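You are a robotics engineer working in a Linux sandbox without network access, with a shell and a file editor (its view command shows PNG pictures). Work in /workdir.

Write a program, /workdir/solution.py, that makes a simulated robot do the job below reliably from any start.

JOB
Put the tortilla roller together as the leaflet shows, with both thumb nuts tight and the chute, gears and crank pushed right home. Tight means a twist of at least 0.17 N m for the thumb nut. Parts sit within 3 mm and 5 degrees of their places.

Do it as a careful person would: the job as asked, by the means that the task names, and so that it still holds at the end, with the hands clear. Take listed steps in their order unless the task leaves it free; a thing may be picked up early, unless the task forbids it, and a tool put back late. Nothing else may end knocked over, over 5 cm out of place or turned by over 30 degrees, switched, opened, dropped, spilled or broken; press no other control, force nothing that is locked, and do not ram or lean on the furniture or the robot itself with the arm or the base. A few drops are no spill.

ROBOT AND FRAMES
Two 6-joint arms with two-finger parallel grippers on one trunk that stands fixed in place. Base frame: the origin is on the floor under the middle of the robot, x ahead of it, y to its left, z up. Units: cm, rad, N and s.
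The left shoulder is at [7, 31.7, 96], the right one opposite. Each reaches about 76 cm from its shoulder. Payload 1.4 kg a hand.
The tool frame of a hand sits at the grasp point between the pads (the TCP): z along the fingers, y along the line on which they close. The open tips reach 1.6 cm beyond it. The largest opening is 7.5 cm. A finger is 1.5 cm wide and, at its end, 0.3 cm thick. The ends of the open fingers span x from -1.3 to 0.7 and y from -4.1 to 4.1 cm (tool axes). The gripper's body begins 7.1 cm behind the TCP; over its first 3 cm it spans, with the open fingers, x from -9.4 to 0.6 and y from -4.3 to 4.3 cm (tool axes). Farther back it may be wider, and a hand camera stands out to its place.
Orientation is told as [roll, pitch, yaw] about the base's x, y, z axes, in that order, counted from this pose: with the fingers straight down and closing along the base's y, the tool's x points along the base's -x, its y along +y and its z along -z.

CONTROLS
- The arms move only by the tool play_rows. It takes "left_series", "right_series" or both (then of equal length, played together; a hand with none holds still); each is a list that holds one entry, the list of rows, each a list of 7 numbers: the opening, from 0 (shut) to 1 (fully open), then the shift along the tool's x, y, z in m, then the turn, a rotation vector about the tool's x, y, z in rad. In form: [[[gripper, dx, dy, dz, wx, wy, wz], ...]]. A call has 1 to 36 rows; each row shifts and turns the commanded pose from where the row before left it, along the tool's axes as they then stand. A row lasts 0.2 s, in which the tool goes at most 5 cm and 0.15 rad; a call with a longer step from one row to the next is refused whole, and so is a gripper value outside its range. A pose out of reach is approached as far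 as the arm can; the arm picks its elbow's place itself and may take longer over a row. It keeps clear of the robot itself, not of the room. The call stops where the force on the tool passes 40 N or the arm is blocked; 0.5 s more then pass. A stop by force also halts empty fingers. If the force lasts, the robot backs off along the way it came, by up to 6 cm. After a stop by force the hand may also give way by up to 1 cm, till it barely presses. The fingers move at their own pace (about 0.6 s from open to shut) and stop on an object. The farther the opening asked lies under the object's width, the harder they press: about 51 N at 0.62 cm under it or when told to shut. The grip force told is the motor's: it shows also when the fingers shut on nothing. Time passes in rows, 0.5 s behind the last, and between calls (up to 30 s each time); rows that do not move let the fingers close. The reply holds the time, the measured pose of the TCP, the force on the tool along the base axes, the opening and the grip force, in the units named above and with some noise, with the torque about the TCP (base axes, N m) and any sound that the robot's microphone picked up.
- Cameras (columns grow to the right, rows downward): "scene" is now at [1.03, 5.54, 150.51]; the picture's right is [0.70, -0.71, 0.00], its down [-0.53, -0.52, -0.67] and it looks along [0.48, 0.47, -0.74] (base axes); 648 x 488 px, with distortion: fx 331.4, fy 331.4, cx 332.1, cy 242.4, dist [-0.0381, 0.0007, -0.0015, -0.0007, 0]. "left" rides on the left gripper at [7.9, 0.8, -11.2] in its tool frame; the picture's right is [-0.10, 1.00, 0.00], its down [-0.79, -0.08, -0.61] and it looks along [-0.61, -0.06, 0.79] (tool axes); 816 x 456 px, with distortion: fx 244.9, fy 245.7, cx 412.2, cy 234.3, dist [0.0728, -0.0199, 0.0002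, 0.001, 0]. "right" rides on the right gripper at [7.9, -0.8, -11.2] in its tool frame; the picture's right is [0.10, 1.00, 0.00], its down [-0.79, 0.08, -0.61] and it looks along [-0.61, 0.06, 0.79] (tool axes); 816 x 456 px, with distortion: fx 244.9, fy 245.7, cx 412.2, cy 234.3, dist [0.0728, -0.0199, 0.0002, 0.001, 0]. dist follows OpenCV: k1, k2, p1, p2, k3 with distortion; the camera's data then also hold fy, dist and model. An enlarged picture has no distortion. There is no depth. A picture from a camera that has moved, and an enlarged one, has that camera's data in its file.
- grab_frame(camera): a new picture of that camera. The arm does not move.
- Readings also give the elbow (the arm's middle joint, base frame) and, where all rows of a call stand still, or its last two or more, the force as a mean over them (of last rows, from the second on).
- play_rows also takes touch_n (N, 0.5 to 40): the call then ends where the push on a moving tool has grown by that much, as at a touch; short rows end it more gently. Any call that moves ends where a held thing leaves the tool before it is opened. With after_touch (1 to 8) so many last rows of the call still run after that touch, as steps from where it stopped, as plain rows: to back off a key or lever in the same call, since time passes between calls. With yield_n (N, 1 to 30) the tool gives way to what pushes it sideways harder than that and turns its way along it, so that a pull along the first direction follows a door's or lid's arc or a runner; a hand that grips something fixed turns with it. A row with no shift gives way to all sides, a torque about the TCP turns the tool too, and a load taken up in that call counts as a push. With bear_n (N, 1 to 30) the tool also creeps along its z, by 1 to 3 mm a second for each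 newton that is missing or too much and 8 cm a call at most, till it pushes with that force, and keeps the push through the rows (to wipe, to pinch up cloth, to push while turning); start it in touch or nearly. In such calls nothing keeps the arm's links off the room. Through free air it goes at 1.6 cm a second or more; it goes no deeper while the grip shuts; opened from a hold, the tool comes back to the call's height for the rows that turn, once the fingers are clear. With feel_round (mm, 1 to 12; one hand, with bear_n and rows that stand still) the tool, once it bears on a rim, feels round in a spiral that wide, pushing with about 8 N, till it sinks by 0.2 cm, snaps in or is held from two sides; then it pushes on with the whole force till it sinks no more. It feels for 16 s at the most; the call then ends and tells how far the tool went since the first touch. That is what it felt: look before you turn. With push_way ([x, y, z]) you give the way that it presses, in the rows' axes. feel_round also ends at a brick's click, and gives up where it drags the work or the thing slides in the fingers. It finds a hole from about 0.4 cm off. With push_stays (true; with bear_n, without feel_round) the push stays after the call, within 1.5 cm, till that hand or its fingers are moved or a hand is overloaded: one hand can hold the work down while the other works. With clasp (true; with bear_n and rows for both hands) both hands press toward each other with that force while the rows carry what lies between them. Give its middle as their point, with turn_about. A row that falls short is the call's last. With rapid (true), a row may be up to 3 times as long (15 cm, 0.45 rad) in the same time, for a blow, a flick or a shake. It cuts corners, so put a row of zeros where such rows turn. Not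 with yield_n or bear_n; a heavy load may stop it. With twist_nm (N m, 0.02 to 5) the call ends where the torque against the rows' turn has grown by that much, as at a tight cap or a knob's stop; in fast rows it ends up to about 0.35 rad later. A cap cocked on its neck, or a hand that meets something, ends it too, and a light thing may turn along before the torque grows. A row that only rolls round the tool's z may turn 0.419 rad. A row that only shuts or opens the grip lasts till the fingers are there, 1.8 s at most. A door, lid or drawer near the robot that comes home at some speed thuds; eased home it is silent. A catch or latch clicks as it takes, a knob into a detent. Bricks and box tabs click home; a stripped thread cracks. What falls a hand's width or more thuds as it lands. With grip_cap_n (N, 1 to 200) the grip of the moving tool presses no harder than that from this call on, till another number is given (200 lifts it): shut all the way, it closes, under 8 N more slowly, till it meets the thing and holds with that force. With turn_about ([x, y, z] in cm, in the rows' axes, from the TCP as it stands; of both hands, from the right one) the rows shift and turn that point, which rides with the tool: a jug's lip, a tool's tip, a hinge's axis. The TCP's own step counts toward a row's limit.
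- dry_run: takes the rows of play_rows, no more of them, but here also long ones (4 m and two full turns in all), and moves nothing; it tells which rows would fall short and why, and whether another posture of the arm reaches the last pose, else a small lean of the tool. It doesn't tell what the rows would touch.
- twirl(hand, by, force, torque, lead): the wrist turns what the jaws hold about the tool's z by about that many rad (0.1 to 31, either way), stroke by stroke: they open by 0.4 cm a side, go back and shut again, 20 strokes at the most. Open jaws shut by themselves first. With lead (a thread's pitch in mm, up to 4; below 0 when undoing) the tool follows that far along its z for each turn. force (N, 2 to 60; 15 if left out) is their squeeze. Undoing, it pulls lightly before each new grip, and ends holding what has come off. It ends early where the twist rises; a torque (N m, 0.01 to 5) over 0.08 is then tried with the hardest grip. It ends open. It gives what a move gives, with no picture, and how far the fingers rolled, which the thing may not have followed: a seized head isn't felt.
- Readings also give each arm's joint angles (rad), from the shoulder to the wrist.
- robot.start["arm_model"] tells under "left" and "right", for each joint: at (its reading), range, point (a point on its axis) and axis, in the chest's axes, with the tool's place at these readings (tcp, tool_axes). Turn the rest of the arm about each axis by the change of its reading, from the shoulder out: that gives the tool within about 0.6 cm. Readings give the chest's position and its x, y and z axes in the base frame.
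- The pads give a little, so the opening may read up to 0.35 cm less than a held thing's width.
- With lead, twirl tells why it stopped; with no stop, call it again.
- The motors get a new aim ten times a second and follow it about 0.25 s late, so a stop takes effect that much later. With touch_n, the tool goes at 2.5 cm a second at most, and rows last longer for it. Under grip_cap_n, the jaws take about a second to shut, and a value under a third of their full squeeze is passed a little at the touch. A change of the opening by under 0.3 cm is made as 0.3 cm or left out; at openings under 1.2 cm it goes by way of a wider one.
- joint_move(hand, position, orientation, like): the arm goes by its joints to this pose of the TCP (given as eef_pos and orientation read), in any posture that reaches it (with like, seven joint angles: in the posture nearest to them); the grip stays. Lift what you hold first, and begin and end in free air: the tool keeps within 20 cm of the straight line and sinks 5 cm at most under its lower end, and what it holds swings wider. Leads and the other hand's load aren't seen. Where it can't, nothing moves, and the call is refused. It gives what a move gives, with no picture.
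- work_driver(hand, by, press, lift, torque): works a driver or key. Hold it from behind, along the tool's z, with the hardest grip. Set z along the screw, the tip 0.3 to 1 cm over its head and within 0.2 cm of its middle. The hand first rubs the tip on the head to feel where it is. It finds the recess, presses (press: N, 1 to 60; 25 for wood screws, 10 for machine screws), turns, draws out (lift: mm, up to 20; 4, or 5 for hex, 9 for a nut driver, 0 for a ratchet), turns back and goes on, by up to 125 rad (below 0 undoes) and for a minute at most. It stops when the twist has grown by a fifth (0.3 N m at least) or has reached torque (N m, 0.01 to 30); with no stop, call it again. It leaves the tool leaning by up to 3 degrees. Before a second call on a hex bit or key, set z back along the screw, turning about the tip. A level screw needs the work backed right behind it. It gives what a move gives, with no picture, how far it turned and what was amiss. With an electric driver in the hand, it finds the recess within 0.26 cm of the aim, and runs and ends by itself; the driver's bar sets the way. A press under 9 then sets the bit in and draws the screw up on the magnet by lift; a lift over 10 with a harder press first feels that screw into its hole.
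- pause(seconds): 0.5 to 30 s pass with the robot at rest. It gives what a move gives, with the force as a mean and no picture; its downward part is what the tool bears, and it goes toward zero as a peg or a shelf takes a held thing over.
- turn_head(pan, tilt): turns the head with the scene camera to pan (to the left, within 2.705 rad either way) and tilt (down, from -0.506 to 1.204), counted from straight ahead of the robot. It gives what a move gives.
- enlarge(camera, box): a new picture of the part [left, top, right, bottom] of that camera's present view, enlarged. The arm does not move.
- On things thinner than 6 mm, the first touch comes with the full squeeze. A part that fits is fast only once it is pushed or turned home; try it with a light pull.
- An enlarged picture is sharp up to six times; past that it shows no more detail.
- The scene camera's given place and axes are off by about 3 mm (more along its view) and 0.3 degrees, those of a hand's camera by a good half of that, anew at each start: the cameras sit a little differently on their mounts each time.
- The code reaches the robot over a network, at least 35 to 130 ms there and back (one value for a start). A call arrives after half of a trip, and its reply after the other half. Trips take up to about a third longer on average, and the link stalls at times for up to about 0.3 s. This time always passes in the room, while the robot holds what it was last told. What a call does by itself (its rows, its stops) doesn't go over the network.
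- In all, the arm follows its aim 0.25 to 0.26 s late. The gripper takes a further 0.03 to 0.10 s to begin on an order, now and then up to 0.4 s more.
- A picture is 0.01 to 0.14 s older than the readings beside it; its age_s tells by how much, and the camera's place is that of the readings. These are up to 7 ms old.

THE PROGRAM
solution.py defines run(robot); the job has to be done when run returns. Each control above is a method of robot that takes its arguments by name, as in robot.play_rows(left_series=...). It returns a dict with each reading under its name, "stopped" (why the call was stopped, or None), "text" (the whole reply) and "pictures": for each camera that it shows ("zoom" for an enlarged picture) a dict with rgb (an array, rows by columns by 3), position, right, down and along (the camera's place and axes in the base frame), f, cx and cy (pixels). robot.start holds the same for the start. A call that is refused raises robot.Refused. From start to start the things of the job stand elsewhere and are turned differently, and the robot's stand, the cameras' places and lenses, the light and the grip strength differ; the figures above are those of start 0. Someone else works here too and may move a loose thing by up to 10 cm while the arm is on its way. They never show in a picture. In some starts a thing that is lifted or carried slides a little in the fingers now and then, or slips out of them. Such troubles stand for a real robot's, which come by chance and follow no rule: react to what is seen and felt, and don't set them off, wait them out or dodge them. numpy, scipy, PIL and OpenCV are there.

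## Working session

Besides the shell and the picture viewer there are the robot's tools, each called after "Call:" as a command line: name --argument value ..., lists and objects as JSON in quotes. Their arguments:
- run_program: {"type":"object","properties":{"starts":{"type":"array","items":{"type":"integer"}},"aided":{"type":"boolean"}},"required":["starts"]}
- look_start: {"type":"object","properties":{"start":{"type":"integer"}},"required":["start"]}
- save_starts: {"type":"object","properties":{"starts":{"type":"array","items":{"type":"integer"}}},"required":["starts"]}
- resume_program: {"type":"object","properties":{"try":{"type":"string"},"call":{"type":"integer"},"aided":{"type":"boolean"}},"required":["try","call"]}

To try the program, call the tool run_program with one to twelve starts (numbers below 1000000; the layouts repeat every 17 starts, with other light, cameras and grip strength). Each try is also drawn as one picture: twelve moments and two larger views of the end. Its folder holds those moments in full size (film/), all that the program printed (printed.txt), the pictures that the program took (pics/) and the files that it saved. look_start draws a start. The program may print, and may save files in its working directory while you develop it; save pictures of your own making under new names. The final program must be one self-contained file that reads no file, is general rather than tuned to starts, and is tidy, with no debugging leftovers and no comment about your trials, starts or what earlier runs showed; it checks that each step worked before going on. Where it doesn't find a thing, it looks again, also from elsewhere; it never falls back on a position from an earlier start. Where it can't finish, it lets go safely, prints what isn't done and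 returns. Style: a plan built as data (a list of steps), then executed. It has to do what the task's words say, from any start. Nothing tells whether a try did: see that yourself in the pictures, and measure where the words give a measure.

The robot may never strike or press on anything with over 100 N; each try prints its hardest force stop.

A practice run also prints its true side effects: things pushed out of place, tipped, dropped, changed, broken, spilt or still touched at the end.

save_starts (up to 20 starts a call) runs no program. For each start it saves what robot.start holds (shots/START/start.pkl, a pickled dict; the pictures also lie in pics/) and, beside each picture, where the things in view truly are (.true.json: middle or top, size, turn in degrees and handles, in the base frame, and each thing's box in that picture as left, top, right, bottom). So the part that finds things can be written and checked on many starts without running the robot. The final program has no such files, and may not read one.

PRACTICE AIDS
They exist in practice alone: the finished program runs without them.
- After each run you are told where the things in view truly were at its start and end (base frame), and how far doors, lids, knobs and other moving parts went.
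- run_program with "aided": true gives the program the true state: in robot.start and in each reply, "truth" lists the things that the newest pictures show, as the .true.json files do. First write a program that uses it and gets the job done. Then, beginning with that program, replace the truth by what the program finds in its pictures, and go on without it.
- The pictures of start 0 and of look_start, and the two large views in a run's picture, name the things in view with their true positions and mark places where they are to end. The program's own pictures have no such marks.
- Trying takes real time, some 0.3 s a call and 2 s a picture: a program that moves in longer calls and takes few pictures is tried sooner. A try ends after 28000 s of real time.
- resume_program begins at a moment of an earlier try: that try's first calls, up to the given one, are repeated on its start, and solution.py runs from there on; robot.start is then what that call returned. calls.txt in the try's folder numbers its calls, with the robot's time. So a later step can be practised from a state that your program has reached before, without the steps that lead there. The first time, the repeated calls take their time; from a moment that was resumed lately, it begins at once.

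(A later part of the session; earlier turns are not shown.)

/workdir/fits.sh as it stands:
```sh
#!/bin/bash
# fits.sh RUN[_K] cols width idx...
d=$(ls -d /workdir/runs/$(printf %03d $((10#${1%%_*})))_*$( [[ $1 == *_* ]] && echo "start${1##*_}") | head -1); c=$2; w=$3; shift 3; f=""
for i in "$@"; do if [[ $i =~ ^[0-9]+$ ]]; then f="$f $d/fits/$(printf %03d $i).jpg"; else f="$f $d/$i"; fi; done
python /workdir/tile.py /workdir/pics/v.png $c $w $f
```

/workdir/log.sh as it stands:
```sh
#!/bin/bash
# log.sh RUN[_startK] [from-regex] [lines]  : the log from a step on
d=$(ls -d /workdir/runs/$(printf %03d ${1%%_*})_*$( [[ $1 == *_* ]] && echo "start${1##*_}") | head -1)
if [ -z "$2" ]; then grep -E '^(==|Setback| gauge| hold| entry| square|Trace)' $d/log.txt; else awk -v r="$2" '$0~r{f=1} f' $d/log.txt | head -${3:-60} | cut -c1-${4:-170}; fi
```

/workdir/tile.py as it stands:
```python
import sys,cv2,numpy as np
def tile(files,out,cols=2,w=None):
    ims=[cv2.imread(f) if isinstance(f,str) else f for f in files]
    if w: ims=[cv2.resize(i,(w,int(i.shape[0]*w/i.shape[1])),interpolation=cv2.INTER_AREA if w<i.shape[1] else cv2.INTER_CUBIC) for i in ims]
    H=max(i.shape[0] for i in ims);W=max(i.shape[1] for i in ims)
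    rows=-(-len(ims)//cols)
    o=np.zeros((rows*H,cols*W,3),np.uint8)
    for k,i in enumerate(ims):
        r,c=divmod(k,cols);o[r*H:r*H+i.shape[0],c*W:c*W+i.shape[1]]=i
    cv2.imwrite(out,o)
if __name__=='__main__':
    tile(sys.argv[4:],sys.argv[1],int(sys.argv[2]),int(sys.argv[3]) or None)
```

Call:
run_program --starts '[28,29,30,31,32,33,34,19,24]'

```text
start 28: the program ran to its end; ended at 931 s after 554 calls; force stops 0; side effects: none; picture: runs/053_start28/film.png
truly, at the start (base frame, cm): tortilla chute middle [60.9, -9.0, 76.9], turned 85.0 degrees; plain roller middle [58.6, 39.5, 76.8], turned -82.0 degrees; forming roller middle [51.5, 38.1, 76.8], turned -82.0 degrees; bearing bar middle [46.8, -7.8, 75.0], turned -100.0 degrees; bearing bar middle [36.7, -2.5, 75.0], turned -33.0 degrees; roller gear middle [44.3, 36.1, 76.8], turned -55.0 degrees; roller gear middle [44.1, 30.1, 76.8], turned 170.0 degrees; roller crank middle [43.5, -23.8, 75.1], turned -62.0 degrees; dough hopper middle [63.1, -27.0, 77.9], turned 62.0 degrees; thumb nut middle [45.2, 22.0, 74.8], turned -28.0 degrees; thumb nut middle [36.6, 18.5, 74.8], turned 60.0 degrees; drying board middle [51.2, 38.3, 74.7], turned -82.0 degrees
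truly, at the end (base frame, cm): tortilla chute middle [53.3, 7.9, 78.1], turned -89.0 degrees; plain roller middle [56.6, 8.3, 83.5], turned -90.0 degrees; forming roller middle [52.4, 7.7, 83.5], turned -90.0 degrees; bearing bar middle [54.5, 15.8, 85.2], turned -89.0 degrees; bearing bar middle [54.5, 0.2, 85.2], turned -89.0 degrees; roller gear middle [52.4, 17.5, 83.4], turned 90.0 degrees; roller gear middle [56.6, 17.5, 83.4], turned -89.0 degrees; roller crank middle [55.5, -3.9, 84.4], turned -90.0 degrees; dough hopper middle [54.5, 7.8, 87.1], turned 91.0 degrees; thumb nut middle [54.5, 15.8, 87.0], turned -24.0 degrees; thumb nut middle [54.5, 0.2, 87.0], turned -76.0 degrees; drying board middle [51.3, 38.3, 74.7], turned -82.0 degrees
== end (call 552, t=930, real 1234)
undone 0

start 29: the program ran to its end; ended at 648 s after 371 calls; force stops 0; side effects: none; picture: runs/053_start29/film.png
truly, at the start (base frame, cm): tortilla chute middle [64.8, -1.2, 76.9], turned 89.0 degrees; plain roller middle [58.9, 48.5, 76.8], turned -90.0 degrees; forming roller middle [51.7, 47.9, 76.8], turned -90.0 degrees; bearing bar middle [55.4, 29.5, 75.0], turned 95.0 degrees; bearing bar middle [47.3, -1.8, 75.0], turned -66.0 degrees; roller gear middle [44.3, 51.6, 76.8], turned -90.0 degrees; roller gear middle [38.9, 27.9, 76.1], turned -15.0 degrees; roller crank middle [41.5, -14.5, 75.1], turned -100.0 degrees; dough hopper middle [60.3, -18.0, 77.9], turned 174.0 degrees; thumb nut middle [40.7, 20.3, 74.8], turned 138.0 degrees; thumb nut middle [38.2, 11.9, 74.8], turned -59.0 degrees; drying board middle [51.5, 48.1, 74.7], turned -90.0 degrees
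truly, at the end (base frame, cm): tortilla chute middle [58.4, 17.9, 78.1], turned -90.0 degrees; plain roller middle [61.6, 18.2, 83.5], turned -90.0 degrees; forming roller middle [57.4, 17.8, 83.5], turned -90.0 degrees; bearing bar middle [59.5, 10.2, 85.2], turned 88.0 degrees; bearing bar middle [59.5, 25.8, 85.2], turned -91.0 degrees; roller gear middle [44.3, 51.6, 76.9], turned -90.0 degrees; roller gear middle [38.9, 27.9, 76.1], turned -15.0 degrees; roller crank middle [41.5, -14.5, 75.1], turned -100.0 degrees; dough hopper middle [60.3, -18.0, 77.9], turned 174.0 degrees; thumb nut middle [38.6, 37.9, 74.8], turned 30.0 degrees; thumb nut middle [59.5, 25.8, 87.6], turned -26.0 degrees; drying board middle [51.5, 48.1, 74.7], turned -90.0 degrees
Setback at "tighten the left thumb nut": the nut is not made out on its stud.
Setback at "tighten the left thumb nut": the nut is not made out on its stud.
Setback at "tighten the left thumb nut": the nut is not made out on its stud.
Setback at "tighten the left thumb nut": the nut is not made out on its stud.
== end (call 369, t=647, real 1043)
undone 10

start 30: the program ran to its end; ended at 1454 s after 734 calls; force stops 0; side effects: none; picture: runs/053_start30/film.png
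truly, at the start (base frame, cm): tortilla chute middle [69.0, -22.0, 76.9], turned -105.0 degrees; plain roller middle [70.7, 15.9, 76.0], turned -99.0 degrees; forming roller middle [53.2, 23.5, 76.8], turned -90.0 degrees; bearing bar middle [52.0, -14.7, 75.0], turned -99.0 degrees; bearing bar middle [40.8, 4.0, 75.0], turned 175.0 degrees; roller gear middle [45.7, 27.2, 76.8], turned -90.0 degrees; roller gear middle [37.2, 19.1, 76.0], turned 43.0 degrees; roller crank middle [47.6, -27.6, 75.1], turned -58.0 degrees; dough hopper middle [63.1, -39.6, 77.9], turned -178.0 degrees; thumb nut middle [35.3, -4.7, 74.8], turned 74.0 degrees; thumb nut middle [38.5, -21.3, 74.8], turned 177.0 degrees; drying board middle [52.9, 23.7, 74.7], turned -90.0 degrees
truly, at the end (base frame, cm): tortilla chute middle [53.4, -1.8, 78.1], turned -90.0 degrees; plain roller middle [56.6, -1.7, 83.5], turned -90.0 degrees; forming roller middle [52.4, -2.2, 83.5], turned -90.0 degrees; bearing bar middle [54.5, -9.7, 85.2], turned -90.0 degrees; bearing bar middle [54.5, 5.7, 85.2], turned 88.0 degrees; roller gear middle [56.6, 7.4, 83.4], turned 89.0 degrees; roller gear middle [52.4, 7.5, 83.4], turned -90.0 degrees; roller crank middle [55.5, -13.9, 84.4], turned -90.0 degrees; dough hopper middle [54.6, -2.1, 87.1], turned -90.0 degrees; thumb nut middle [54.5, 5.8, 87.0], turned 90.0 degrees; thumb nut middle [54.5, -9.8, 87.0], turned 75.0 degrees; drying board middle [53.3, 23.8, 74.7], turned -90.0 degrees
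Setback at "clear the way for the chute": the right arm was stopped: stopped in row 27 (right hand): the held thing left the tool; the commanded pose is now the measured one.
Setback at "lay the plain roller in the rear slots": the hand met something on its way to the plain roller.
Setback at "lay the plain roller in the rear slots": the left arm was stopped: stopped in row 6 (left hand): the held thing left the tool; the commanded pose is now the measured one.
Setback at "lay the plain roller in the rear slots": the hand met something on its way to the plain roller.
Setback at "put a gear on the plain roller": the left arm was stopped: stopped in row 6 (left hand): the held thing left the tool; the commanded pose is now the measured one.
== end (call 732, t=1453, real 2008)
undone 0

start 31: the program ran to its end; ended at 1072 s after 599 calls; force stops 0; side effects: none; picture: runs/053_start31/film.png
truly, at the start (base frame, cm): tortilla chute middle [57.5, -11.5, 76.9], turned -89.0 degrees; plain roller middle [65.8, 24.5, 76.0], turned 48.0 degrees; forming roller middle [51.2, 35.3, 76.8], turned -90.0 degrees; bearing bar middle [66.2, 0.9, 75.1], turned -152.0 degrees; bearing bar middle [38.7, -6.0, 75.0], turned 148.0 degrees; roller gear middle [43.9, 33.1, 76.8], turned 83.0 degrees; roller gear middle [44.7, 27.1, 76.8], turned 142.0 degrees; roller crank middle [40.1, -23.7, 75.1], turned -112.0 degrees; dough hopper middle [55.5, -29.7, 77.9], turned 80.0 degrees; thumb nut middle [38.1, 18.4, 74.8], turned 39.0 degrees; thumb nut middle [34.4, 12.3, 74.8], turned 6.0 degrees; drying board middle [51.0, 35.5, 74.7], turned -90.0 degrees
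truly, at the end (base frame, cm): tortilla chute middle [53.4, 7.8, 78.1], turned -90.0 degrees; plain roller middle [56.6, 8.4, 83.5], turned -90.0 degrees; forming roller middle [52.4, 7.8, 83.5], turned -90.0 degrees; bearing bar middle [54.5, 0.3, 85.2], turned 90.0 degrees; bearing bar middle [54.5, 15.8, 85.2], turned -90.0 degrees; roller gear middle [52.4, 17.5, 83.4], turned -90.0 degrees; roller gear middle [56.6, 17.5, 83.4], turned 90.0 degrees; roller crank middle [55.5, -3.9, 84.4], turned -89.0 degrees; dough hopper middle [54.6, 8.1, 87.1], turned 90.0 degrees; thumb nut middle [54.5, 15.8, 87.0], turned 51.0 degrees; thumb nut middle [54.5, 0.2, 87.0], turned -97.0 degrees; drying board middle [51.6, 35.8, 74.7], turned -90.0 degrees
== end (call 597, t=1072, real 1494)
undone 0

start 32: the program ran to its end; ended at 1088 s after 613 calls; force stops 0; side effects: none; picture: runs/053_start32/film.png
truly, at the start (base frame, cm): tortilla chute middle [54.1, -13.3, 76.9], turned 88.0 degrees; plain roller middle [67.2, 27.8, 76.0], turned 85.0 degrees; forming roller middle [49.2, 39.5, 76.8], turned -86.0 degrees; bearing bar middle [49.4, 19.3, 75.0], turned 115.0 degrees; bearing bar middle [41.6, 1.8, 75.0], turned 13.0 degrees; roller gear middle [41.6, 42.7, 76.8], turned -86.0 degrees; roller gear middle [42.0, 35.8, 76.8], turned -86.0 degrees; roller crank middle [39.5, -16.4, 75.1], turned -65.0 degrees; dough hopper middle [58.8, -29.8, 77.9], turned -87.0 degrees; thumb nut middle [38.4, 16.8, 74.8], turned 139.0 degrees; thumb nut middle [34.2, 6.6, 74.8], turned -12.0 degrees; drying board middle [49.0, 39.7, 74.7], turned -86.0 degrees
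truly, at the end (base frame, cm): tortilla chute middle [53.4, 7.9, 78.1], turned -90.0 degrees; plain roller middle [56.6, 8.3, 83.5], turned -90.0 degrees; forming roller middle [52.4, 7.7, 83.5], turned -90.0 degrees; bearing bar middle [54.5, 0.2, 85.2], turned 92.0 degrees; bearing bar middle [54.5, 15.7, 85.2], turned 90.0 degrees; roller gear middle [52.4, 17.5, 83.4], turned 90.0 degrees; roller gear middle [56.6, 17.4, 83.4], turned 90.0 degrees; roller crank middle [55.5, -4.0, 84.4], turned -89.0 degrees; dough hopper middle [54.6, 8.0, 87.1], turned -90.0 degrees; thumb nut middle [54.5, 15.8, 87.0], turned 145.0 degrees; thumb nut middle [54.5, 0.2, 87.0], turned -149.0 degrees; drying board middle [49.2, 39.9, 74.7], turned -86.0 degrees
== end (call 611, t=1088, real 1522)
undone 0

start 33: the program ran to its end; ended at 940 s after 596 calls; force stops 0; side effects: none; picture: runs/053_start33/film.png
truly, at the start (base frame, cm): tortilla chute middle [55.9, -11.2, 76.9], turned -88.0 degrees; plain roller middle [57.6, 37.2, 76.8], turned -101.0 degrees; forming roller middle [50.5, 38.0, 76.8], turned -101.0 degrees; bearing bar middle [36.7, 5.0, 75.0], turned -28.0 degrees; bearing bar middle [45.1, -29.9, 75.0], turned -25.0 degrees; roller gear middle [42.9, 36.4, 76.8], turned 10.0 degrees; roller gear middle [41.1, 21.0, 76.0], turned 35.0 degrees; roller crank middle [38.2, -14.1, 75.1], turned -82.0 degrees; dough hopper middle [63.2, -30.4, 77.9], turned 94.0 degrees; thumb nut middle [37.7, 12.4, 74.8], turned 52.0 degrees; thumb nut middle [43.5, -5.3, 74.8], turned -38.0 degrees; drying board middle [50.3, 38.3, 74.7], turned -101.0 degrees
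truly, at the end (base frame, cm): tortilla chute middle [53.4, 7.8, 78.1], turned -90.0 degrees; plain roller middle [56.6, 8.3, 83.5], turned -90.0 degrees; forming roller middle [52.4, 7.9, 83.5], turned -90.0 degrees; bearing bar middle [54.5, 15.8, 85.2], turned 90.0 degrees; bearing bar middle [54.5, 0.2, 85.2], turned -89.0 degrees; roller gear middle [52.4, 17.7, 83.4], turned 90.0 degrees; roller gear middle [56.7, 17.5, 83.4], turned 90.0 degrees; roller crank middle [55.5, -4.0, 84.4], turned -90.0 degrees; dough hopper middle [54.6, 8.0, 87.1], turned 90.0 degrees; thumb nut middle [54.5, 15.8, 87.0], turned 36.0 degrees; thumb nut middle [54.5, 0.2, 87.0], turned -97.0 degrees; drying board middle [50.3, 38.3, 74.7], turned -101.0 degrees
== end (call 594, t=939, real 1248)
undone 0

start 34: the program ran to its end; ended at 1341 s after 566 calls; force stops 2, the hardest at 49 N; side effects: tr nut1 is still touched; picture: runs/053_start34/film.png
truly, at the start (base frame, cm): tortilla chute middle [56.9, 28.0, 76.9], turned -2.0 degrees; plain roller middle [34.5, 63.0, 76.0], turned -49.0 degrees; forming roller middle [15.4, 55.9, 76.8], turned -50.0 degrees; bearing bar middle [42.0, 15.5, 75.0], turned 128.0 degrees; bearing bar middle [36.5, 24.8, 75.0], turned -122.0 degrees; roller gear middle [4.3, 59.4, 76.8], turned -58.0 degrees; roller gear middle [10.9, 49.5, 76.8], turned -111.0 degrees; roller crank middle [48.9, 10.8, 75.1], turned -66.0 degrees; dough hopper middle [74.9, 17.6, 77.9], turned -40.0 degrees; thumb nut middle [32.4, 48.1, 74.8], turned 31.0 degrees; thumb nut middle [25.5, 29.7, 74.8], turned -120.0 degrees; drying board middle [15.1, 55.9, 74.7], turned -50.0 degrees
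truly, at the end (base frame, cm): tortilla chute middle [42.6, 40.1, 78.1], turned -45.0 degrees; plain roller middle [44.8, 42.3, 83.5], turned -45.0 degrees; forming roller middle [42.2, 39.0, 83.5], turned -45.0 degrees; bearing bar middle [49.1, 35.1, 85.2], turned 135.0 degrees; bearing bar middle [38.0, 46.1, 85.2], turned -41.0 degrees; roller gear middle [4.5, 59.3, 76.9], turned -59.0 degrees; roller gear middle [12.0, 49.2, 76.8], turned -118.0 degrees; roller crank middle [48.9, 10.8, 75.1], turned -66.0 degrees; dough hopper middle [74.9, 17.6, 77.9], turned -40.0 degrees; thumb nut middle [38.0, 46.2, 87.0], turned 137.0 degrees; thumb nut middle [49.0, 35.1, 87.6], turned -143.0 degrees; tortilla roller leaflet middle [67.7, 53.6, 87.3], turned -51.0 degrees; drying board middle [15.4, 55.8, 74.7], turned -50.0 degrees
Setback at "set the chute on the base": no chute is to be seen.
Setback at "set the chute on the base": no chute is to be seen.
Setback at "start a thumb nut on the left stud": the hand met something on its way to the nut.
Setback at "start a thumb nut on the right stud": the left arm was stopped: stopped in row 8 (left hand): the held thing left the tool; the commanded pose is now the measured one.
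Setback at "start a thumb nut on the right stud": the nut is not where it was.
Setback at "start a thumb nut on the right stud": the nut has slipped.
Setback at "start a thumb nut on the right stud": the left arm was stopped: stopped in row 5 (left hand): the force on the tool passed its limit at 49 N (the readings are from after the stop); the com
Traceback (most recent call last):
== end (call 565, t=1336, real 1959)
undone 9

start 19: the program ran to its end; ended at 1146 s after 665 calls; force stops 0; side effects: none; picture: runs/053_start19/film.png
truly, at the start (base frame, cm): tortilla chute middle [53.6, -9.5, 76.9], turned 94.0 degrees; plain roller middle [65.6, 35.8, 76.0], turned -77.0 degrees; forming roller middle [43.8, 34.6, 76.8], turned -84.0 degrees; bearing bar middle [41.7, -3.7, 75.0], turned -5.0 degrees; bearing bar middle [44.9, -33.2, 75.0], turned -145.0 degrees; roller gear middle [35.8, 50.7, 76.1], turned 1.0 degrees; roller gear middle [35.5, 39.8, 76.8], turned -19.0 degrees; roller crank middle [38.2, -17.8, 75.1], turned -98.0 degrees; dough hopper middle [65.8, -27.7, 77.9], turned 169.0 degrees; thumb nut middle [39.8, 18.6, 74.8], turned 95.0 degrees; thumb nut middle [40.8, 5.1, 74.8], turned 139.0 degrees; drying board middle [43.5, 34.8, 74.7], turned -84.0 degrees
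truly, at the end (base frame, cm): tortilla chute middle [53.3, 8.0, 78.1], turned -89.0 degrees; plain roller middle [56.6, 8.3, 83.5], turned -90.0 degrees; forming roller middle [52.4, 7.7, 83.5], turned -90.0 degrees; bearing bar middle [54.5, 15.8, 85.2], turned 90.0 degrees; bearing bar middle [54.5, 0.2, 85.2], turned -90.0 degrees; roller gear middle [52.4, 17.5, 83.4], turned -90.0 degrees; roller gear middle [56.6, 17.5, 83.4], turned 90.0 degrees; roller crank middle [55.5, -3.9, 84.4], turned -90.0 degrees; dough hopper middle [54.6, 7.9, 87.1], turned -90.0 degrees; thumb nut middle [54.5, 15.8, 87.0], turned 137.0 degrees; thumb nut middle [54.5, 0.2, 87.0], turned 102.0 degrees; drying board middle [43.5, 34.8, 74.7], turned -84.0 degrees
Setback at "start a thumb nut on the left stud": the nut is not where it was.
Setback at "put a gear on the forming roller": no gear is to be seen.
== end (call 663, t=1145, real 1568)
undone 0

start 24: the program ran to its end; ended at 1126 s after 625 calls; force stops 2, the hardest at 44 N; side effects: none; picture: runs/053_start24/film.png
truly, at the start (base frame, cm): tortilla chute middle [55.4, -14.8, 76.9], turned -94.0 degrees; plain roller middle [75.9, 40.2, 76.0], turned 111.0 degrees; forming roller middle [56.0, 29.6, 76.8], turned -77.0 degrees; bearing bar middle [36.9, 15.2, 75.0], turned 140.0 degrees; bearing bar middle [42.8, -12.0, 75.0], turned -34.0 degrees; roller gear middle [36.4, 28.0, 76.0], turned 69.0 degrees; roller gear middle [49.6, 24.7, 76.8], turned -77.0 degrees; roller crank middle [42.7, -30.2, 75.1], turned -77.0 degrees; dough hopper middle [58.2, -32.9, 77.9], turned 78.0 degrees; thumb nut middle [41.6, 4.8, 74.8], turned -101.0 degrees; thumb nut middle [38.6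, -0.6, 74.8], turned -127.0 degrees; drying board middle [55.8, 29.7, 74.7], turned -77.0 degrees
truly, at the end (base frame, cm): tortilla chute middle [53.4, 2.8, 78.1], turned -90.0 degrees; plain roller middle [56.6, 3.2, 83.5], turned -90.0 degrees; forming roller middle [52.4, 2.8, 83.5], turned -90.0 degrees; bearing bar middle [54.5, 10.8, 85.2], turned 90.0 degrees; bearing bar middle [54.5, -4.8, 85.2], turned -92.0 degrees; roller gear middle [52.4, 12.5, 83.4], turned -90.0 degrees; roller gear middle [56.6, 12.5, 83.4], turned -90.0 degrees; roller crank middle [55.5, -8.9, 84.4], turned -91.0 degrees; dough hopper middle [54.5, 2.8, 87.1], turned 90.0 degrees; thumb nut middle [54.5, -4.8, 87.0], turned -131.0 degrees; thumb nut middle [54.5, 10.8, 87.0], turned -100.0 degrees
Setback at "set the chute on the base": the right arm was stopped: stopped in row 6 (right hand): the held thing left the tool; the commanded pose is now the measured one.
Setback at "lay the plain roller in the rear slots": the hand met something on its way to the plain roller.
Setback at "put the crank on the forming roller": the hand met something on its way to the crank.
== end (call 623, t=1125, real 1563)
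undone 0
```

```bash
cd /workdir; ./log.sh 53_29 'tighten the left' 50 190
```

```text
== tighten the left thumb nut (call 299, t=518, real 858)
   call300 left {} p=[59.42, 25.07, 90.56] f=[-6.2, 3.8, -0.2] tq=[-0.01, -0.01, 0.01] o=3.43 g=0.1  
   fit#233 frame m=0.59 w=0.39 n=429 d=[ 0.01 -0.77 -0.22] [-1.1 -0.  -0.3] 0.2s
   fit#234 nut m=0.21 w=0.18 n=421 d=[-0.02 -0.07  0.5 ] [1.7 0.1 0. ] 0.1s
   fit#235 nut m=0.20 w=0.18 n=388 d=[ 0.01 -0.05  0.5 ] [2.  0.8 0.3] 0.0s
   fit#236 nut m=0.23 w=0.18 n=452 d=[-0.02 -0.06  0.5 ] [ 2.   0.5 -3.8] 0.0s
   call303 left {} p=[59.54, 25.28, 92.48] f=[-6.4, 3.1, -0.5] tq=[-0.02, -0.07, 0.01] o=3.43 g=0.0  
   fit#237 frame m=0.64 w=0.31 n=786 d=[-0.04 -0.36  0.15] [ 0.5 -0.4 -0.6] 0.1s
   fit#238 nut m=0.16 w=0.14 n=418 d=[ 0.18 -0.08 -0.3 ] [-1.4  0.3 -1.6] 0.1s
   fit#239 nut m=0.14 w=0.12 n=445 d=[-0.16  0.05 -0.35] [-0.8  1.2 -2.1] 0.0s
   fit#240 nut m=0.22 w=0.13 n=441 d=[-0.19  0.02  0.  ] [ 1.2  1.  -4.4] 0.0s
   call306 left {} p=[59.42, 25.51, 94.61] f=[-1.3, 0.1, 0.0] tq=[0.02, -0.01, 0.03] o=3.43 g=0.1  
   call307 left {} p=[19.9, 39.14, 102.32] f=[2.0, -0.2, 1.9] tq=[-0.03, 0.04, 0.07] o=3.43 g=0.0  
   fit#241 frame m=0.71 w=0.67 n=572 d=[ 0. -0. -0.] [-0. -0. -0.] 0.2s
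   fit#242 nut m=0.88 w=0.85 n=112 d=[ 0.01 -0.01  0.01] [-0.1  0.  -0. ] 0.1s
   fit#243 nut m=0.88 w=0.86 n=112 d=[0.04 0.01 0.57] [-0.1  0.1 -0. ] 0.0s
   fit#244 nut m=0.88 w=0.86 n=112 d=[ 0.02 -0.01  0.16] [-0.1  0.1 -0. ] 0.0s
   fit#245 nut m=0.88 w=0.84 n=112 d=[-0.01 -0.02 -0.26] [-0.1  0.  -0. ] 0.0s
   fit#246 nut m=0.88 w=0.84 n=113 d=[-0.04 -0.03 -0.68] [-0.1  0.  -0. ] 0.0s
   fit#247 nut m=0.38 w=0.35 n=114 d=[ 0.01 -0.01 -0.04] [ 0.  -0.2 -0. ] 0.0s
 gauge left stud 0.61
Setback at "tighten the left thumb nut": the nut is not made out on its stud.
== tighten the left thumb nut AFTER SETBACK (call 308, t=533, real 872)
   call309 left {} p=[16.74, 42.78, 102.35] f=[0.6, -0.3, 1.7] tq=[-0.01, 0.01, 0.01] o=3.43 g=0.2  
   fit#248 frame m=0.72 w=0.67 n=572 d=[ 0.  0. -0.] [ 0. -0. -0.] 0.2s
   call317 left {} p=[19.79, 39.06, 102.39] f=[0.2, -0.5, -0.7] tq=[0.02, 0.01, -0.01] o=3.43 g=0.1  
   fit#249 frame m=0.72 w=0.67 n=573 d=[ 0.  0. -0.] [-0.  0.  0.] 0.2s
   call325 left {} p=[59.31, 24.89, 90.79] f=[7.2, -3.3, -0.7] tq=[-0.02, 0.01, 0.0] o=3.43 g=0.1  
   fit#250 frame m=0.59 w=0.39 n=414 d=[-0.   -0.69 -0.18] [-0.4 -0.2 -0.3] 0.2s
   fit#251 nut m=0.23 w=0.19 n=448 d=[-0.03 -0.12  0.64] [0.9 1.2 1.4] 0.2s
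   fit#252 nut m=0.21 w=0.20 n=417 d=[-0.   -0.09  0.63] [ 1.   1.6 -0.4] 0.1s
   fit#253 nut m=0.24 w=0.20 n=450 d=[-0.04 -0.13  0.65] [ 0.8  1.2 -5.2] 0.1s
   call328 left {} p=[59.25, 25.25, 92.55] f=[-2.1, 0.5, -0.6] tq=[-0.02, -0.01, -0.02] o=3.43 g=0.1  
   fit#254 frame m=0.65 w=0.31 n=759 d=[-0.07 -0.48  0.11] [ 0.3 -0.4 -0.7] 0.2s
   fit#255 nut m=0.17 w=0.15 n=416 d=[ 0.22 -0.02 -0.28] [-1.6  0.4  0.3] 0.2s
   fit#256 nut m=0.16 w=0.13 n=412 d=[ 0.23 -0.   -0.28] [-1.6 -0.   1. ] 0.1s
   fit#257 nut m=0.16 w=0.12 n=443 d=[-0.18  0.09 -0.31] [-1.3  0.6 -4.6] 0.1s
   call331 left {} p=[59.29, 25.45, 94.77] f=[0.6, -0.7, -0.5] tq=[-0.04, 0.01, 0.04] o=3.43 g=0.1  
   call332 left {} p=[19.97, 39.2, 102.29] f=[0.5, 0.1, -0.4] tq=[-0.02, 0.03, 0.03] o=3.43 g=0.0  
   fit#258 frame m=0.71 w=0.67 n=575 d=[-0. -0.  0.] [-0. -0. -0.] 0.2s
   fit#259 nut m=0.88 w=0.86 n=112 d=[ 0.01 -0.01  0.01] [-0.1  0.  -0. ] 0.1s
   fit#260 nut m=0.88 w=0.86 n=112 d=[0.04 0.01 0.57] [-0.1  0.1 -0. ] 0.0s
   fit#261 nut m=0.88 w=0.86 n=112 d=[ 0.02 -0.01  0.16] [-0.1  0.1 -0. ] 0.0s
   fit#262 nut m=0.88 w=0.84 n=112 d=[-0.01 -0.02 -0.26] [-0.1  0.  -0. ] 0.0s
   fit#263 nut m=0.88 w=0.84 n=113 d=[-0.04 -0.03 -0.68] [-0.1  0.  -0. ] 0.0s
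   fit#264 nut m=0.39 w=0.35 n=114 d=[ 0.   -0.   -0.04] [ 0.1 -0.2 -0. ] 0.0s
 gauge left stud 0.61
Setback at "tighten the left thumb nut": the nut is not made out on its stud.
== tighten the left thumb nut AFTER SETBACK (call 333, t=572, real 931)
   call334 left {} p=[16.62, 42.86, 102.41] f=[-1.1, -0.9, -0.8] tq=[0.02, 0.0, 0.02] o=3.43 g=0.0  
```

```bash
cd /workdir; ./fits.sh 53_29 2 640 233 234 237 238
```

```text
(no output)
```

View /workdir/pics/v.png

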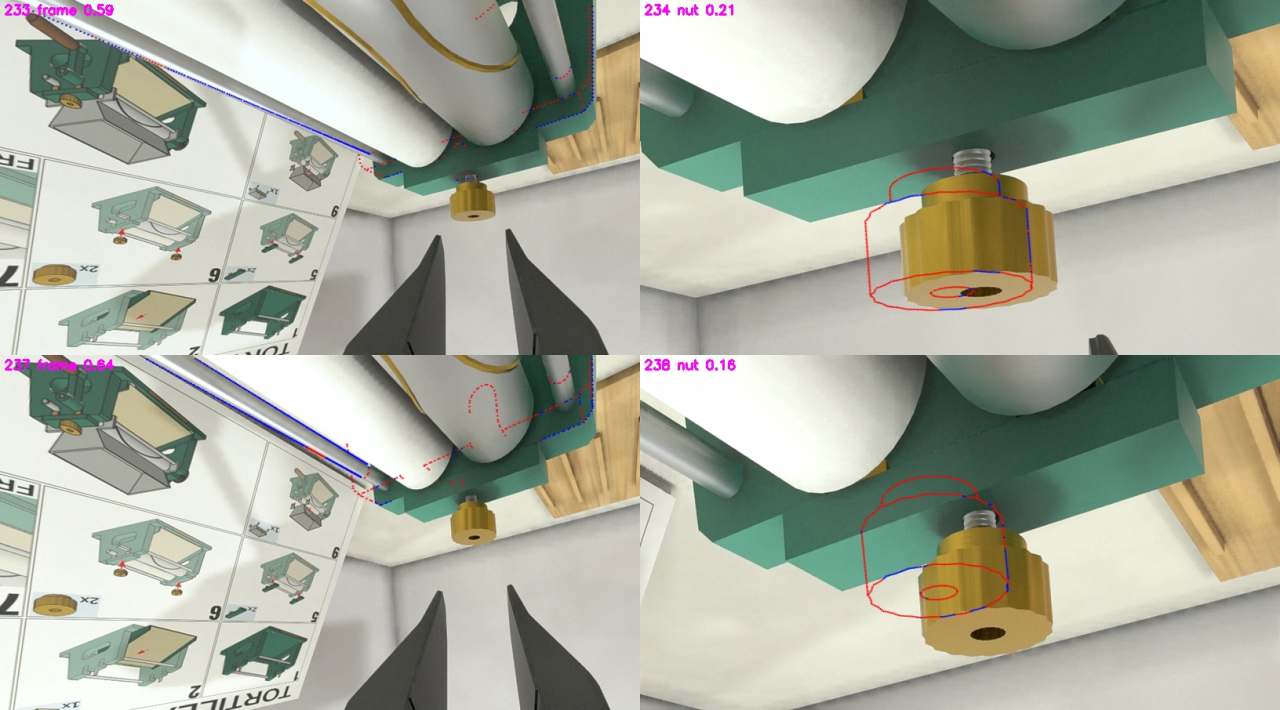

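```bash
cd /workdir; cat src/e_arm.py
```

```text
# ---------------------------------------------------------------- the arms

SIDES = {'left': 1, 'right': -1}
WIDEST, STRETCHED = 7.5, 0.8
UPPER_ARM, FOREARM, FOREARM_BEND, WRIST_LINK = 26.405, 25.22, 0.2397, 7.4
WRIST_TO_TCP = np.array([4.44, 0, 16.62])
JOINT_AXES = (2, 1, 1, 1, 0, 2)
JOINT_STEPS = ((2, 0, 0), (0, 0, UPPER_ARM), (-FOREARM * np.sin(FOREARM_BEND), 0, FOREARM * np.cos(FOREARM_BEND)),
               (0, 0, WRIST_LINK), (0, 0, 0), WRIST_TO_TCP)
LOWEST = np.array([-2.5, -1.536, FOREARM_BEND + 0.2, -1.536, -1.536, -2.059])
HIGHEST = np.array([2.5, 2.059, 3.054, 1.536, 1.536, 2.059])
JOINT_LEVERS = np.array([45, 45, 35, 22, 17, 12])
LINK_BALLS = ([(2, (0, 0, 0), 5.5), (3, (0, 0, 0), 5.2), (4, (0, 0, 0), 4.0), (4, (-5.5, 0, 0), 4.6)]
              + [(2, np.multiply(JOINT_STEPS[2], share), 4.8) for share in (0.25, 0.5, 0.75)])
LINK_RADII = np.array([ball[2] for ball in LINK_BALLS])


def links(side, angles):
    """The poses of the six links and of the tool, for a stack of joint angles."""
    angles = np.asarray(angles, float)
    M, poses = shift(6, 30 * side, 96), []
    for k, axis in enumerate(JOINT_AXES):
        a, b = (axis + 1) % 3, (axis + 2) % 3
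        joint = np.tile(np.eye(4), angles.shape[:-1] + (1, 1))
        joint[..., a, a] = joint[..., b, b] = np.cos(angles[..., k])
        joint[..., b, a], joint[..., a, b] = np.sin(angles[..., k]), -np.sin(angles[..., k])
        poses.append(M @ joint)
        M = poses[-1] @ shift(*JOINT_STEPS[k])
    return poses + [M]


def angles_for(side, poses):
    """The joint angles for a stack of tool poses; out of reach, the elbow comes out straight."""
    R = poses[..., :3, :3]
    wrist = poses[..., :3, 3] - R @ WRIST_TO_TCP - [6, 30 * side, 96]
    swing = np.arctan2(wrist[..., 1], wrist[..., 0])
    cos, sin = np.cos(swing)[..., None], np.sin(swing)[..., None]
    outward, across = cos * R[..., 0, :] + sin * R[..., 1, :], cos * R[..., 1, :] - sin * R[..., 0, :]
    pitch = np.arctan2(outward[..., 2], R[..., 2, 2]) % (2 * np.pi)
    reach = np.hypot(wrist[..., 0], wrist[..., 1]) - 2 - WRIST_LINK * np.sin(pitch)
    height = wrist[..., 2] - WRIST_LINK * np.cos(pitch)
    fold = np.arccos(np.clip((reach ** 2 + height ** 2 - UPPER_ARM ** 2 - FOREARM ** 2) / (2 * UPPER_ARM * FOREARM), -1, 1))
    shoulder = np.arctan2(reach, height) - np.arctan2(FOREARM * np.sin(fold), UPPER_ARM + FOREARM * np.cos(fold))
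    return np.stack([swing, shoulder, fold + FOREARM_BEND, pitch - shoulder - fold - FOREARM_BEND,
                     np.arcsin(np.clip(-across[..., 2], -1, 1)), np.arctan2(across[..., 0], across[..., 1])], -1)


def eased(count):
    """Shares of a way, from its first step to its end, that start and stop gently."""
    pace = np.minimum(np.minimum(np.arange(1, count + 1), np.arange(count, 0, -1)), 3)
    return np.cumsum(pace) / pace.sum()


def zoom_box(view, points, least):
    pixels = view.project(points)
    low, high = np.clip(pixels.min(0), 0, view.size), np.clip(pixels.max(0), 0, view.size)
    half = view.size / 2 * np.clip(((high - low) / view.size).max(), least, 1)
    middle = np.clip((low + high) / 2, half, view.size - half)
    return [int(round(v)) for v in (*(middle - half), *(middle + half))]


class Link:
    """The robot's controls, and its newest readings."""

    def __init__(self, robot):
        self.robot, self.readings = robot, dict(robot.start)

    def call(self, control, **arguments):
        reply = getattr(self.robot, control)(**arguments)
        self.readings.update(reply)
        return reply


class Arm:
    """One arm, steered by where its hand truly is. The errors of its readings are learnt from its camera's views
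    of the frame: those of its stand, of its joints' zeros, their sag, and their play, which moving renews."""

    STAND, ZEROS, SAG, PLAY, WOBBLE = slice(0, 6), slice(6, 12), slice(12, 14), slice(14, 20), slice(20, 26)
    SIZES = np.array([0.3, 0.3, 0.2, 0.003, 0.003, 0.005, 0.015, 0.035, 0.035, 0.035, 0.035, 0.05, 0.008, 0.008]
                     + [0.0015, 0.003, 0.003, 0.004, 0.006, 0.008] + [0.03] * 3 + [0.001] * 3)
    BACKLASH = 0.0021
    TRAIL = np.array([0.0008, 0.0015, 0.0015, 0.003, 0.003, 0.0026])

    def __init__(self, link, name):
        self.link, self.name, self.side = link, name, SIDES[name]
        self.errors, self.spread = np.zeros(len(self.SIZES)), np.diag(self.SIZES ** 2)
        self.lens = View(link.robot.start['pictures'][name])
        self.mount = inverse(self.reading) @ self.lens.pose
        self.eye = self.mount[:3, 3]
        self.asked, self.lag, self.ways = self.opening, 0.0, np.zeros(6)
        self.home = self.angles

    def told(self, what):
        return self.link.readings[f'{self.name}_{what}']

    @property
    def reading(self):
        return rigid(Rotation.from_euler('xyz', self.told('orientation')).as_matrix() * [-1, 1, -1], self.told('eef_pos'))

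    @property
    def opening(self):
        return self.told('opening')

    @property
    def force(self):
        return np.array(self.told('wrist_force'), float)

    @property
    def pose(self):
        return self.true_pose(self.reading, self.errors)

    @property
    def angles(self):
        return angles_for(self.side, self.pose)

    def true_pose(self, reading, errors):
        angles = angles_for(self.side, reading)
        upper, lower = np.sin(angles[1]), np.sin(angles[1] + angles[2] - FOREARM_BEND)
        angles = angles + errors[self.ZEROS] + errors[self.PLAY]
        angles[:3] += [self.lag, *errors[self.SAG] * [upper + lower - 1.5, lower - 1]]
        return nudge(errors[self.STAND], (50, 0, TABLE)) @ links(self.side, angles)[-1] @ nudge(errors[self.WOBBLE])

    def reading_for(self, pose):
        reading = pose
        for _ in range(4):
            reading = reading @ inverse(self.true_pose(reading, self.errors)) @ pose
        return reading

    def slack(self, angles):
        """How far the joints stay from their limits."""
        read = angles - self.errors[self.ZEROS]
        return np.minimum(read - LOWEST, HIGHEST - read).min(-1)

    def balls(self, angles, opening):
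        """Centres and radii of the balls that fill the hand and the forearm, for a stack of joint angles."""
        poses = links(self.side, angles)
        hand = HAND[:, :3] + np.multiply.outer(np.multiply.outer(opening, HAND[:, 4] / 2), Y)
        hand = hand @ np.swapaxes(poses[-1][..., :3, :3], -1, -2) + poses[-1][..., None, :3, 3]
        rest = np.stack([poses[k][..., :3, :] @ np.append(point, 1) for k, point, _ in LINK_BALLS], -2)
        return np.concatenate([hand, rest], -2), np.concatenate([HAND[:, 3], LINK_RADII])

    def silhouette(self, angles, opening):
        """The same balls with those of the upper arm, for one set of joint angles."""
        centres, radii = self.balls(angles, opening)
        upper_arm = np.linspace(*(M[:3, 3] for M in links(self.side, angles)[1:3]), 6)
        return np.vstack([centres, upper_arm]), np.append(radii, np.full(6, 5.0))

    def solids(self):
        centres, radii = self.balls(self.angles, self.opening)
        hand = [box((-9.5, -6.5, -15), (0.7, 6.5, FINGER_END), self.pose), box((0, -2.5, -14.5), (10.5, 2.5, -10), self.pose)]
        return hand + [rod(r, -r, r, at=shift(*c)) for c, r in zip(centres[len(HAND):], radii[len(HAND):])]

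    # ---- seeing

    def look(self, points, least=0.17):
        """A picture of these points, taken anew if the arm had not come to rest."""
        for _ in range(2):
            self.lens.pose, eye = self.pose @ self.mount, moved(self.reading, self.eye)
            picture = self.link.call('enlarge', camera=self.name, box=zoom_box(self.lens, points, least))['pictures']['zoom']
            if norm(picture['position'] - eye) < 0.22:
                break
            self.grip(self.asked)
        return View(picture, self.lens.pose, [(hand_shape(self.opening), self.pose)])

    def check_mount(self):
        """Finds how the camera sits, from the fingers that it sees."""
        fingers = hand_shape(self.opening, with_body=False)
        view = self.look(moved(self.pose, corners((-3, -5.5, -5), (1, 5.5, 3))))
        view.pose, view.blocked_by = self.mount, []
        fit = Fit(fingers, np.eye(4), [view], leeway(np.eye(4), 0.18, 0.003))
        if fit.match > 0.4:
            self.mount = inverse(fit.pose) @ self.mount

    def camera_rates(self, errors, pivot):
        """How the camera's pose changes, as a twist about the pivot, with each error."""
        reading = self.reading
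        back = inverse(self.true_pose(reading, errors))
        changes = [self.true_pose(reading, errors + step) @ back for step in np.diag(self.SIZES) * 0.01]
        return np.array([np.concatenate([moved(M, pivot) - pivot, turn_of(M)]) for M in changes]).T / (self.SIZES * 0.01)

    def doubt(self, pivot):
        rates = self.camera_rates(self.errors, pivot)
        return np.linalg.cholesky(rates @ self.spread @ rates.T)

    def learn(self, pose, spread, pivot):
        """Takes in a measured pose of the tool, whose own errors are twists about the pivot."""
        errors = self.errors
        for _ in range(3):
            rates = self.camera_rates(errors, pivot)
            M = pose @ inverse(self.true_pose(self.reading, errors))
            miss = np.concatenate([moved(M, pivot) - pivot, turn_of(M)]) + rates @ (errors - self.errors)
            gain = self.spread @ rates.T @ np.linalg.inv(rates @ self.spread @ rates.T + spread)
            errors = self.errors + gain @ miss
        self.errors, self.spread = errors, self.spread - gain @ rates @ self.spread
        self.spread = (self.spread + self.spread.T) / 2

    def forget(self, travel):
        keep = np.ones(len(self.SIZES))
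        keep[self.PLAY] = np.exp(-travel / 0.3 - travel.max() / 1.5)
        keep[self.WOBBLE] = 0.7 * np.exp(-travel.max() / 0.1)
        self.errors = self.errors * keep
        self.spread = self.spread * np.outer(keep, keep) + np.diag((1 - keep ** 2) * self.SIZES ** 2)

    # ---- moving

    def play(self, poses, openings=None, **options):
        """Plays a row for each of these true poses, or more where the arm is stretched, leading each joint by as much
        as it trails. Returns why it stopped early, if it did."""
        openings = [self.asked] * len(poses) if openings is None else openings
        angles = angles_for(self.side, np.array([self.pose, *poses]))
        self.forget(np.abs(np.diff(angles, axis=0)).sum(0))
        targets, rows, first_ways = [self.reading], [], self.ways
        for pose, step in zip(poses, np.diff(angles, axis=0)):
            self.ways = np.sign(step) + (self.ways - np.sign(step)) * np.exp(-np.abs(step) / 0.005)
            if abs(step[0]) > 0.0008:
                self.lag = -self.BACKLASH * np.sign(step[0])
            aim = angles_for(self.side, self.reading_for(pose))
            targets.append(links(self.side, aim + self.TRAIL * (self.ways - first_ways))[-1])
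        for start, end, opening, elbows in zip(targets, targets[1:], openings, zip(angles[:, 2], angles[1:, 2])):
            step = inverse(start) @ end
            count = int(max(norm(step[:3, 3]) / 4.9, norm(turn_of(step)) / 0.147) / (3 if options.get('rapid') else 1)) + 1
            count = max(count, int(np.ptp(np.minimum(elbows, STRETCHED)) / 0.06) + 1)
            for k in range(count):
                part = inverse(between(start, end, k / count)) @ between(start, end, (k + 1) / count)
                rows.append([float(np.clip(opening / WIDEST, 0, 1)), *map(float, part[:3, 3] / 100), *map(float, turn_of(part))])
        for first in range(0, len(rows), 36):
            self.asked = rows[first:first + 36][-1][0] * WIDEST
            stopped = self.link.call('play_rows', **{self.name + '_series': [rows[first:first + 36]]}, **options)['stopped']
            if stopped:
                return stopped
        overshoot = angles_for(self.side, self.reading)[0] - aim[0]
        if overshoot * self.lag > 0:
            self.lag = np.clip(self.lag - overshoot / 2, -self.BACKLASH, self.BACKLASH)
        return None

    def line(self, start, end, pace):
        twist = gap(start, end)
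        count = int(np.ceil(max(norm(twist[:3]) / pace, norm(twist[3:]) / min(pace / 15, 0.12), 0.1)))
        return [between(start, end, share) for share in eased(count + 2 * (count > 2))]

    def glide(self, target, pace=1.0, **options):
        """Goes straight to the target, by `pace` cm a row."""
        return self.play(self.line(self.pose, target, pace), **options)

    def home_in(self, target, within=0.15, tries=2, **options):
        """Goes to the target and makes up for what the joints' friction holds back. Returns why it was stopped, if it was."""
        for _ in range(tries):
            miss = gap(self.pose, target)
            if norm(miss[:3]) < within and norm(miss[3:]) < within / 6:
                break
            if stopped := self.glide(target, **options):
                return stopped
        return None

    def follow(self, corners_, pace=3.5):
        """Goes through these joint angles."""
        fine = np.concatenate([np.linspace(a, b, 40) for a, b in zip(corners_, corners_[1:])])
        tools = links(self.side, fine)[-1]
        shifts = np.linalg.norm(np.diff(tools[:, :3, 3], axis=0), axis=1) / pace
        turns = np.linalg.norm(np.diff(tools[:, :3, :3], axis=0), axis=(1, 2)) / np.sqrt(2) / 0.13
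        marks = np.append(0, np.cumsum(np.maximum(shifts, turns) + 1e-9))
        steps = eased(int(marks[-1]) + 3) * marks[-1]
        return self.play(links(self.side, np.stack([np.interp(steps, marks, column) for column in fine.T], 1))[-1])

    def bear(self, way, force, rows=6):
        """Creeps along the way till the tool pushes with this force."""
        step = np.diff(angles_for(self.side, np.array([self.pose, shift(*way) @ self.pose])), axis=0)[0]
        self.forget(np.abs(step))
        self.ways, self.lag = np.tanh(step / 0.005), -self.BACKLASH * np.tanh(step[0] / 0.005)
        return self.link.call('play_rows', **{self.name + '_series': [[[self.asked / WIDEST] + [0.0] * 6] * rows]}, bear_n=force,
                              push_way=[float(v) for v in way @ self.pose[:3, :3]])['stopped']

    def grip(self, opening, **options):
        self.asked = float(np.clip(opening, 0, WIDEST))
        rows = [[self.asked / WIDEST] + [0.0] * 6] * 2
        self.link.call('play_rows', **{self.name + '_series': [rows]}, **options)


class Head:
    """The scene camera, turned toward the work."""

    def __init__(self, link):
        self.link, self.correction = link, np.eye(4)
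        self.lens = View(link.robot.start['pictures']['scene'])

    def face(self, point):
        way = point - self.lens.pose[:3, 3]
        self.link.call('turn_head', pan=float(np.arctan2(way[1], way[0])), tilt=float(min(np.arctan2(-way[2], norm(way[:2])), 1.2)))
        self.lens, self.correction = View(self.link.call('grab_frame', camera='scene')['pictures']['scene']), np.eye(4)

    def correct(self, motion):
        self.correction, self.lens.pose = motion @ self.correction, motion @ self.lens.pose

    def look(self, points, least=0.17):
        picture = self.link.call('enlarge', camera='scene', box=zoom_box(self.lens, points, least))['pictures']['zoom']
        return View(picture, self.correction @ camera_pose(picture))
```

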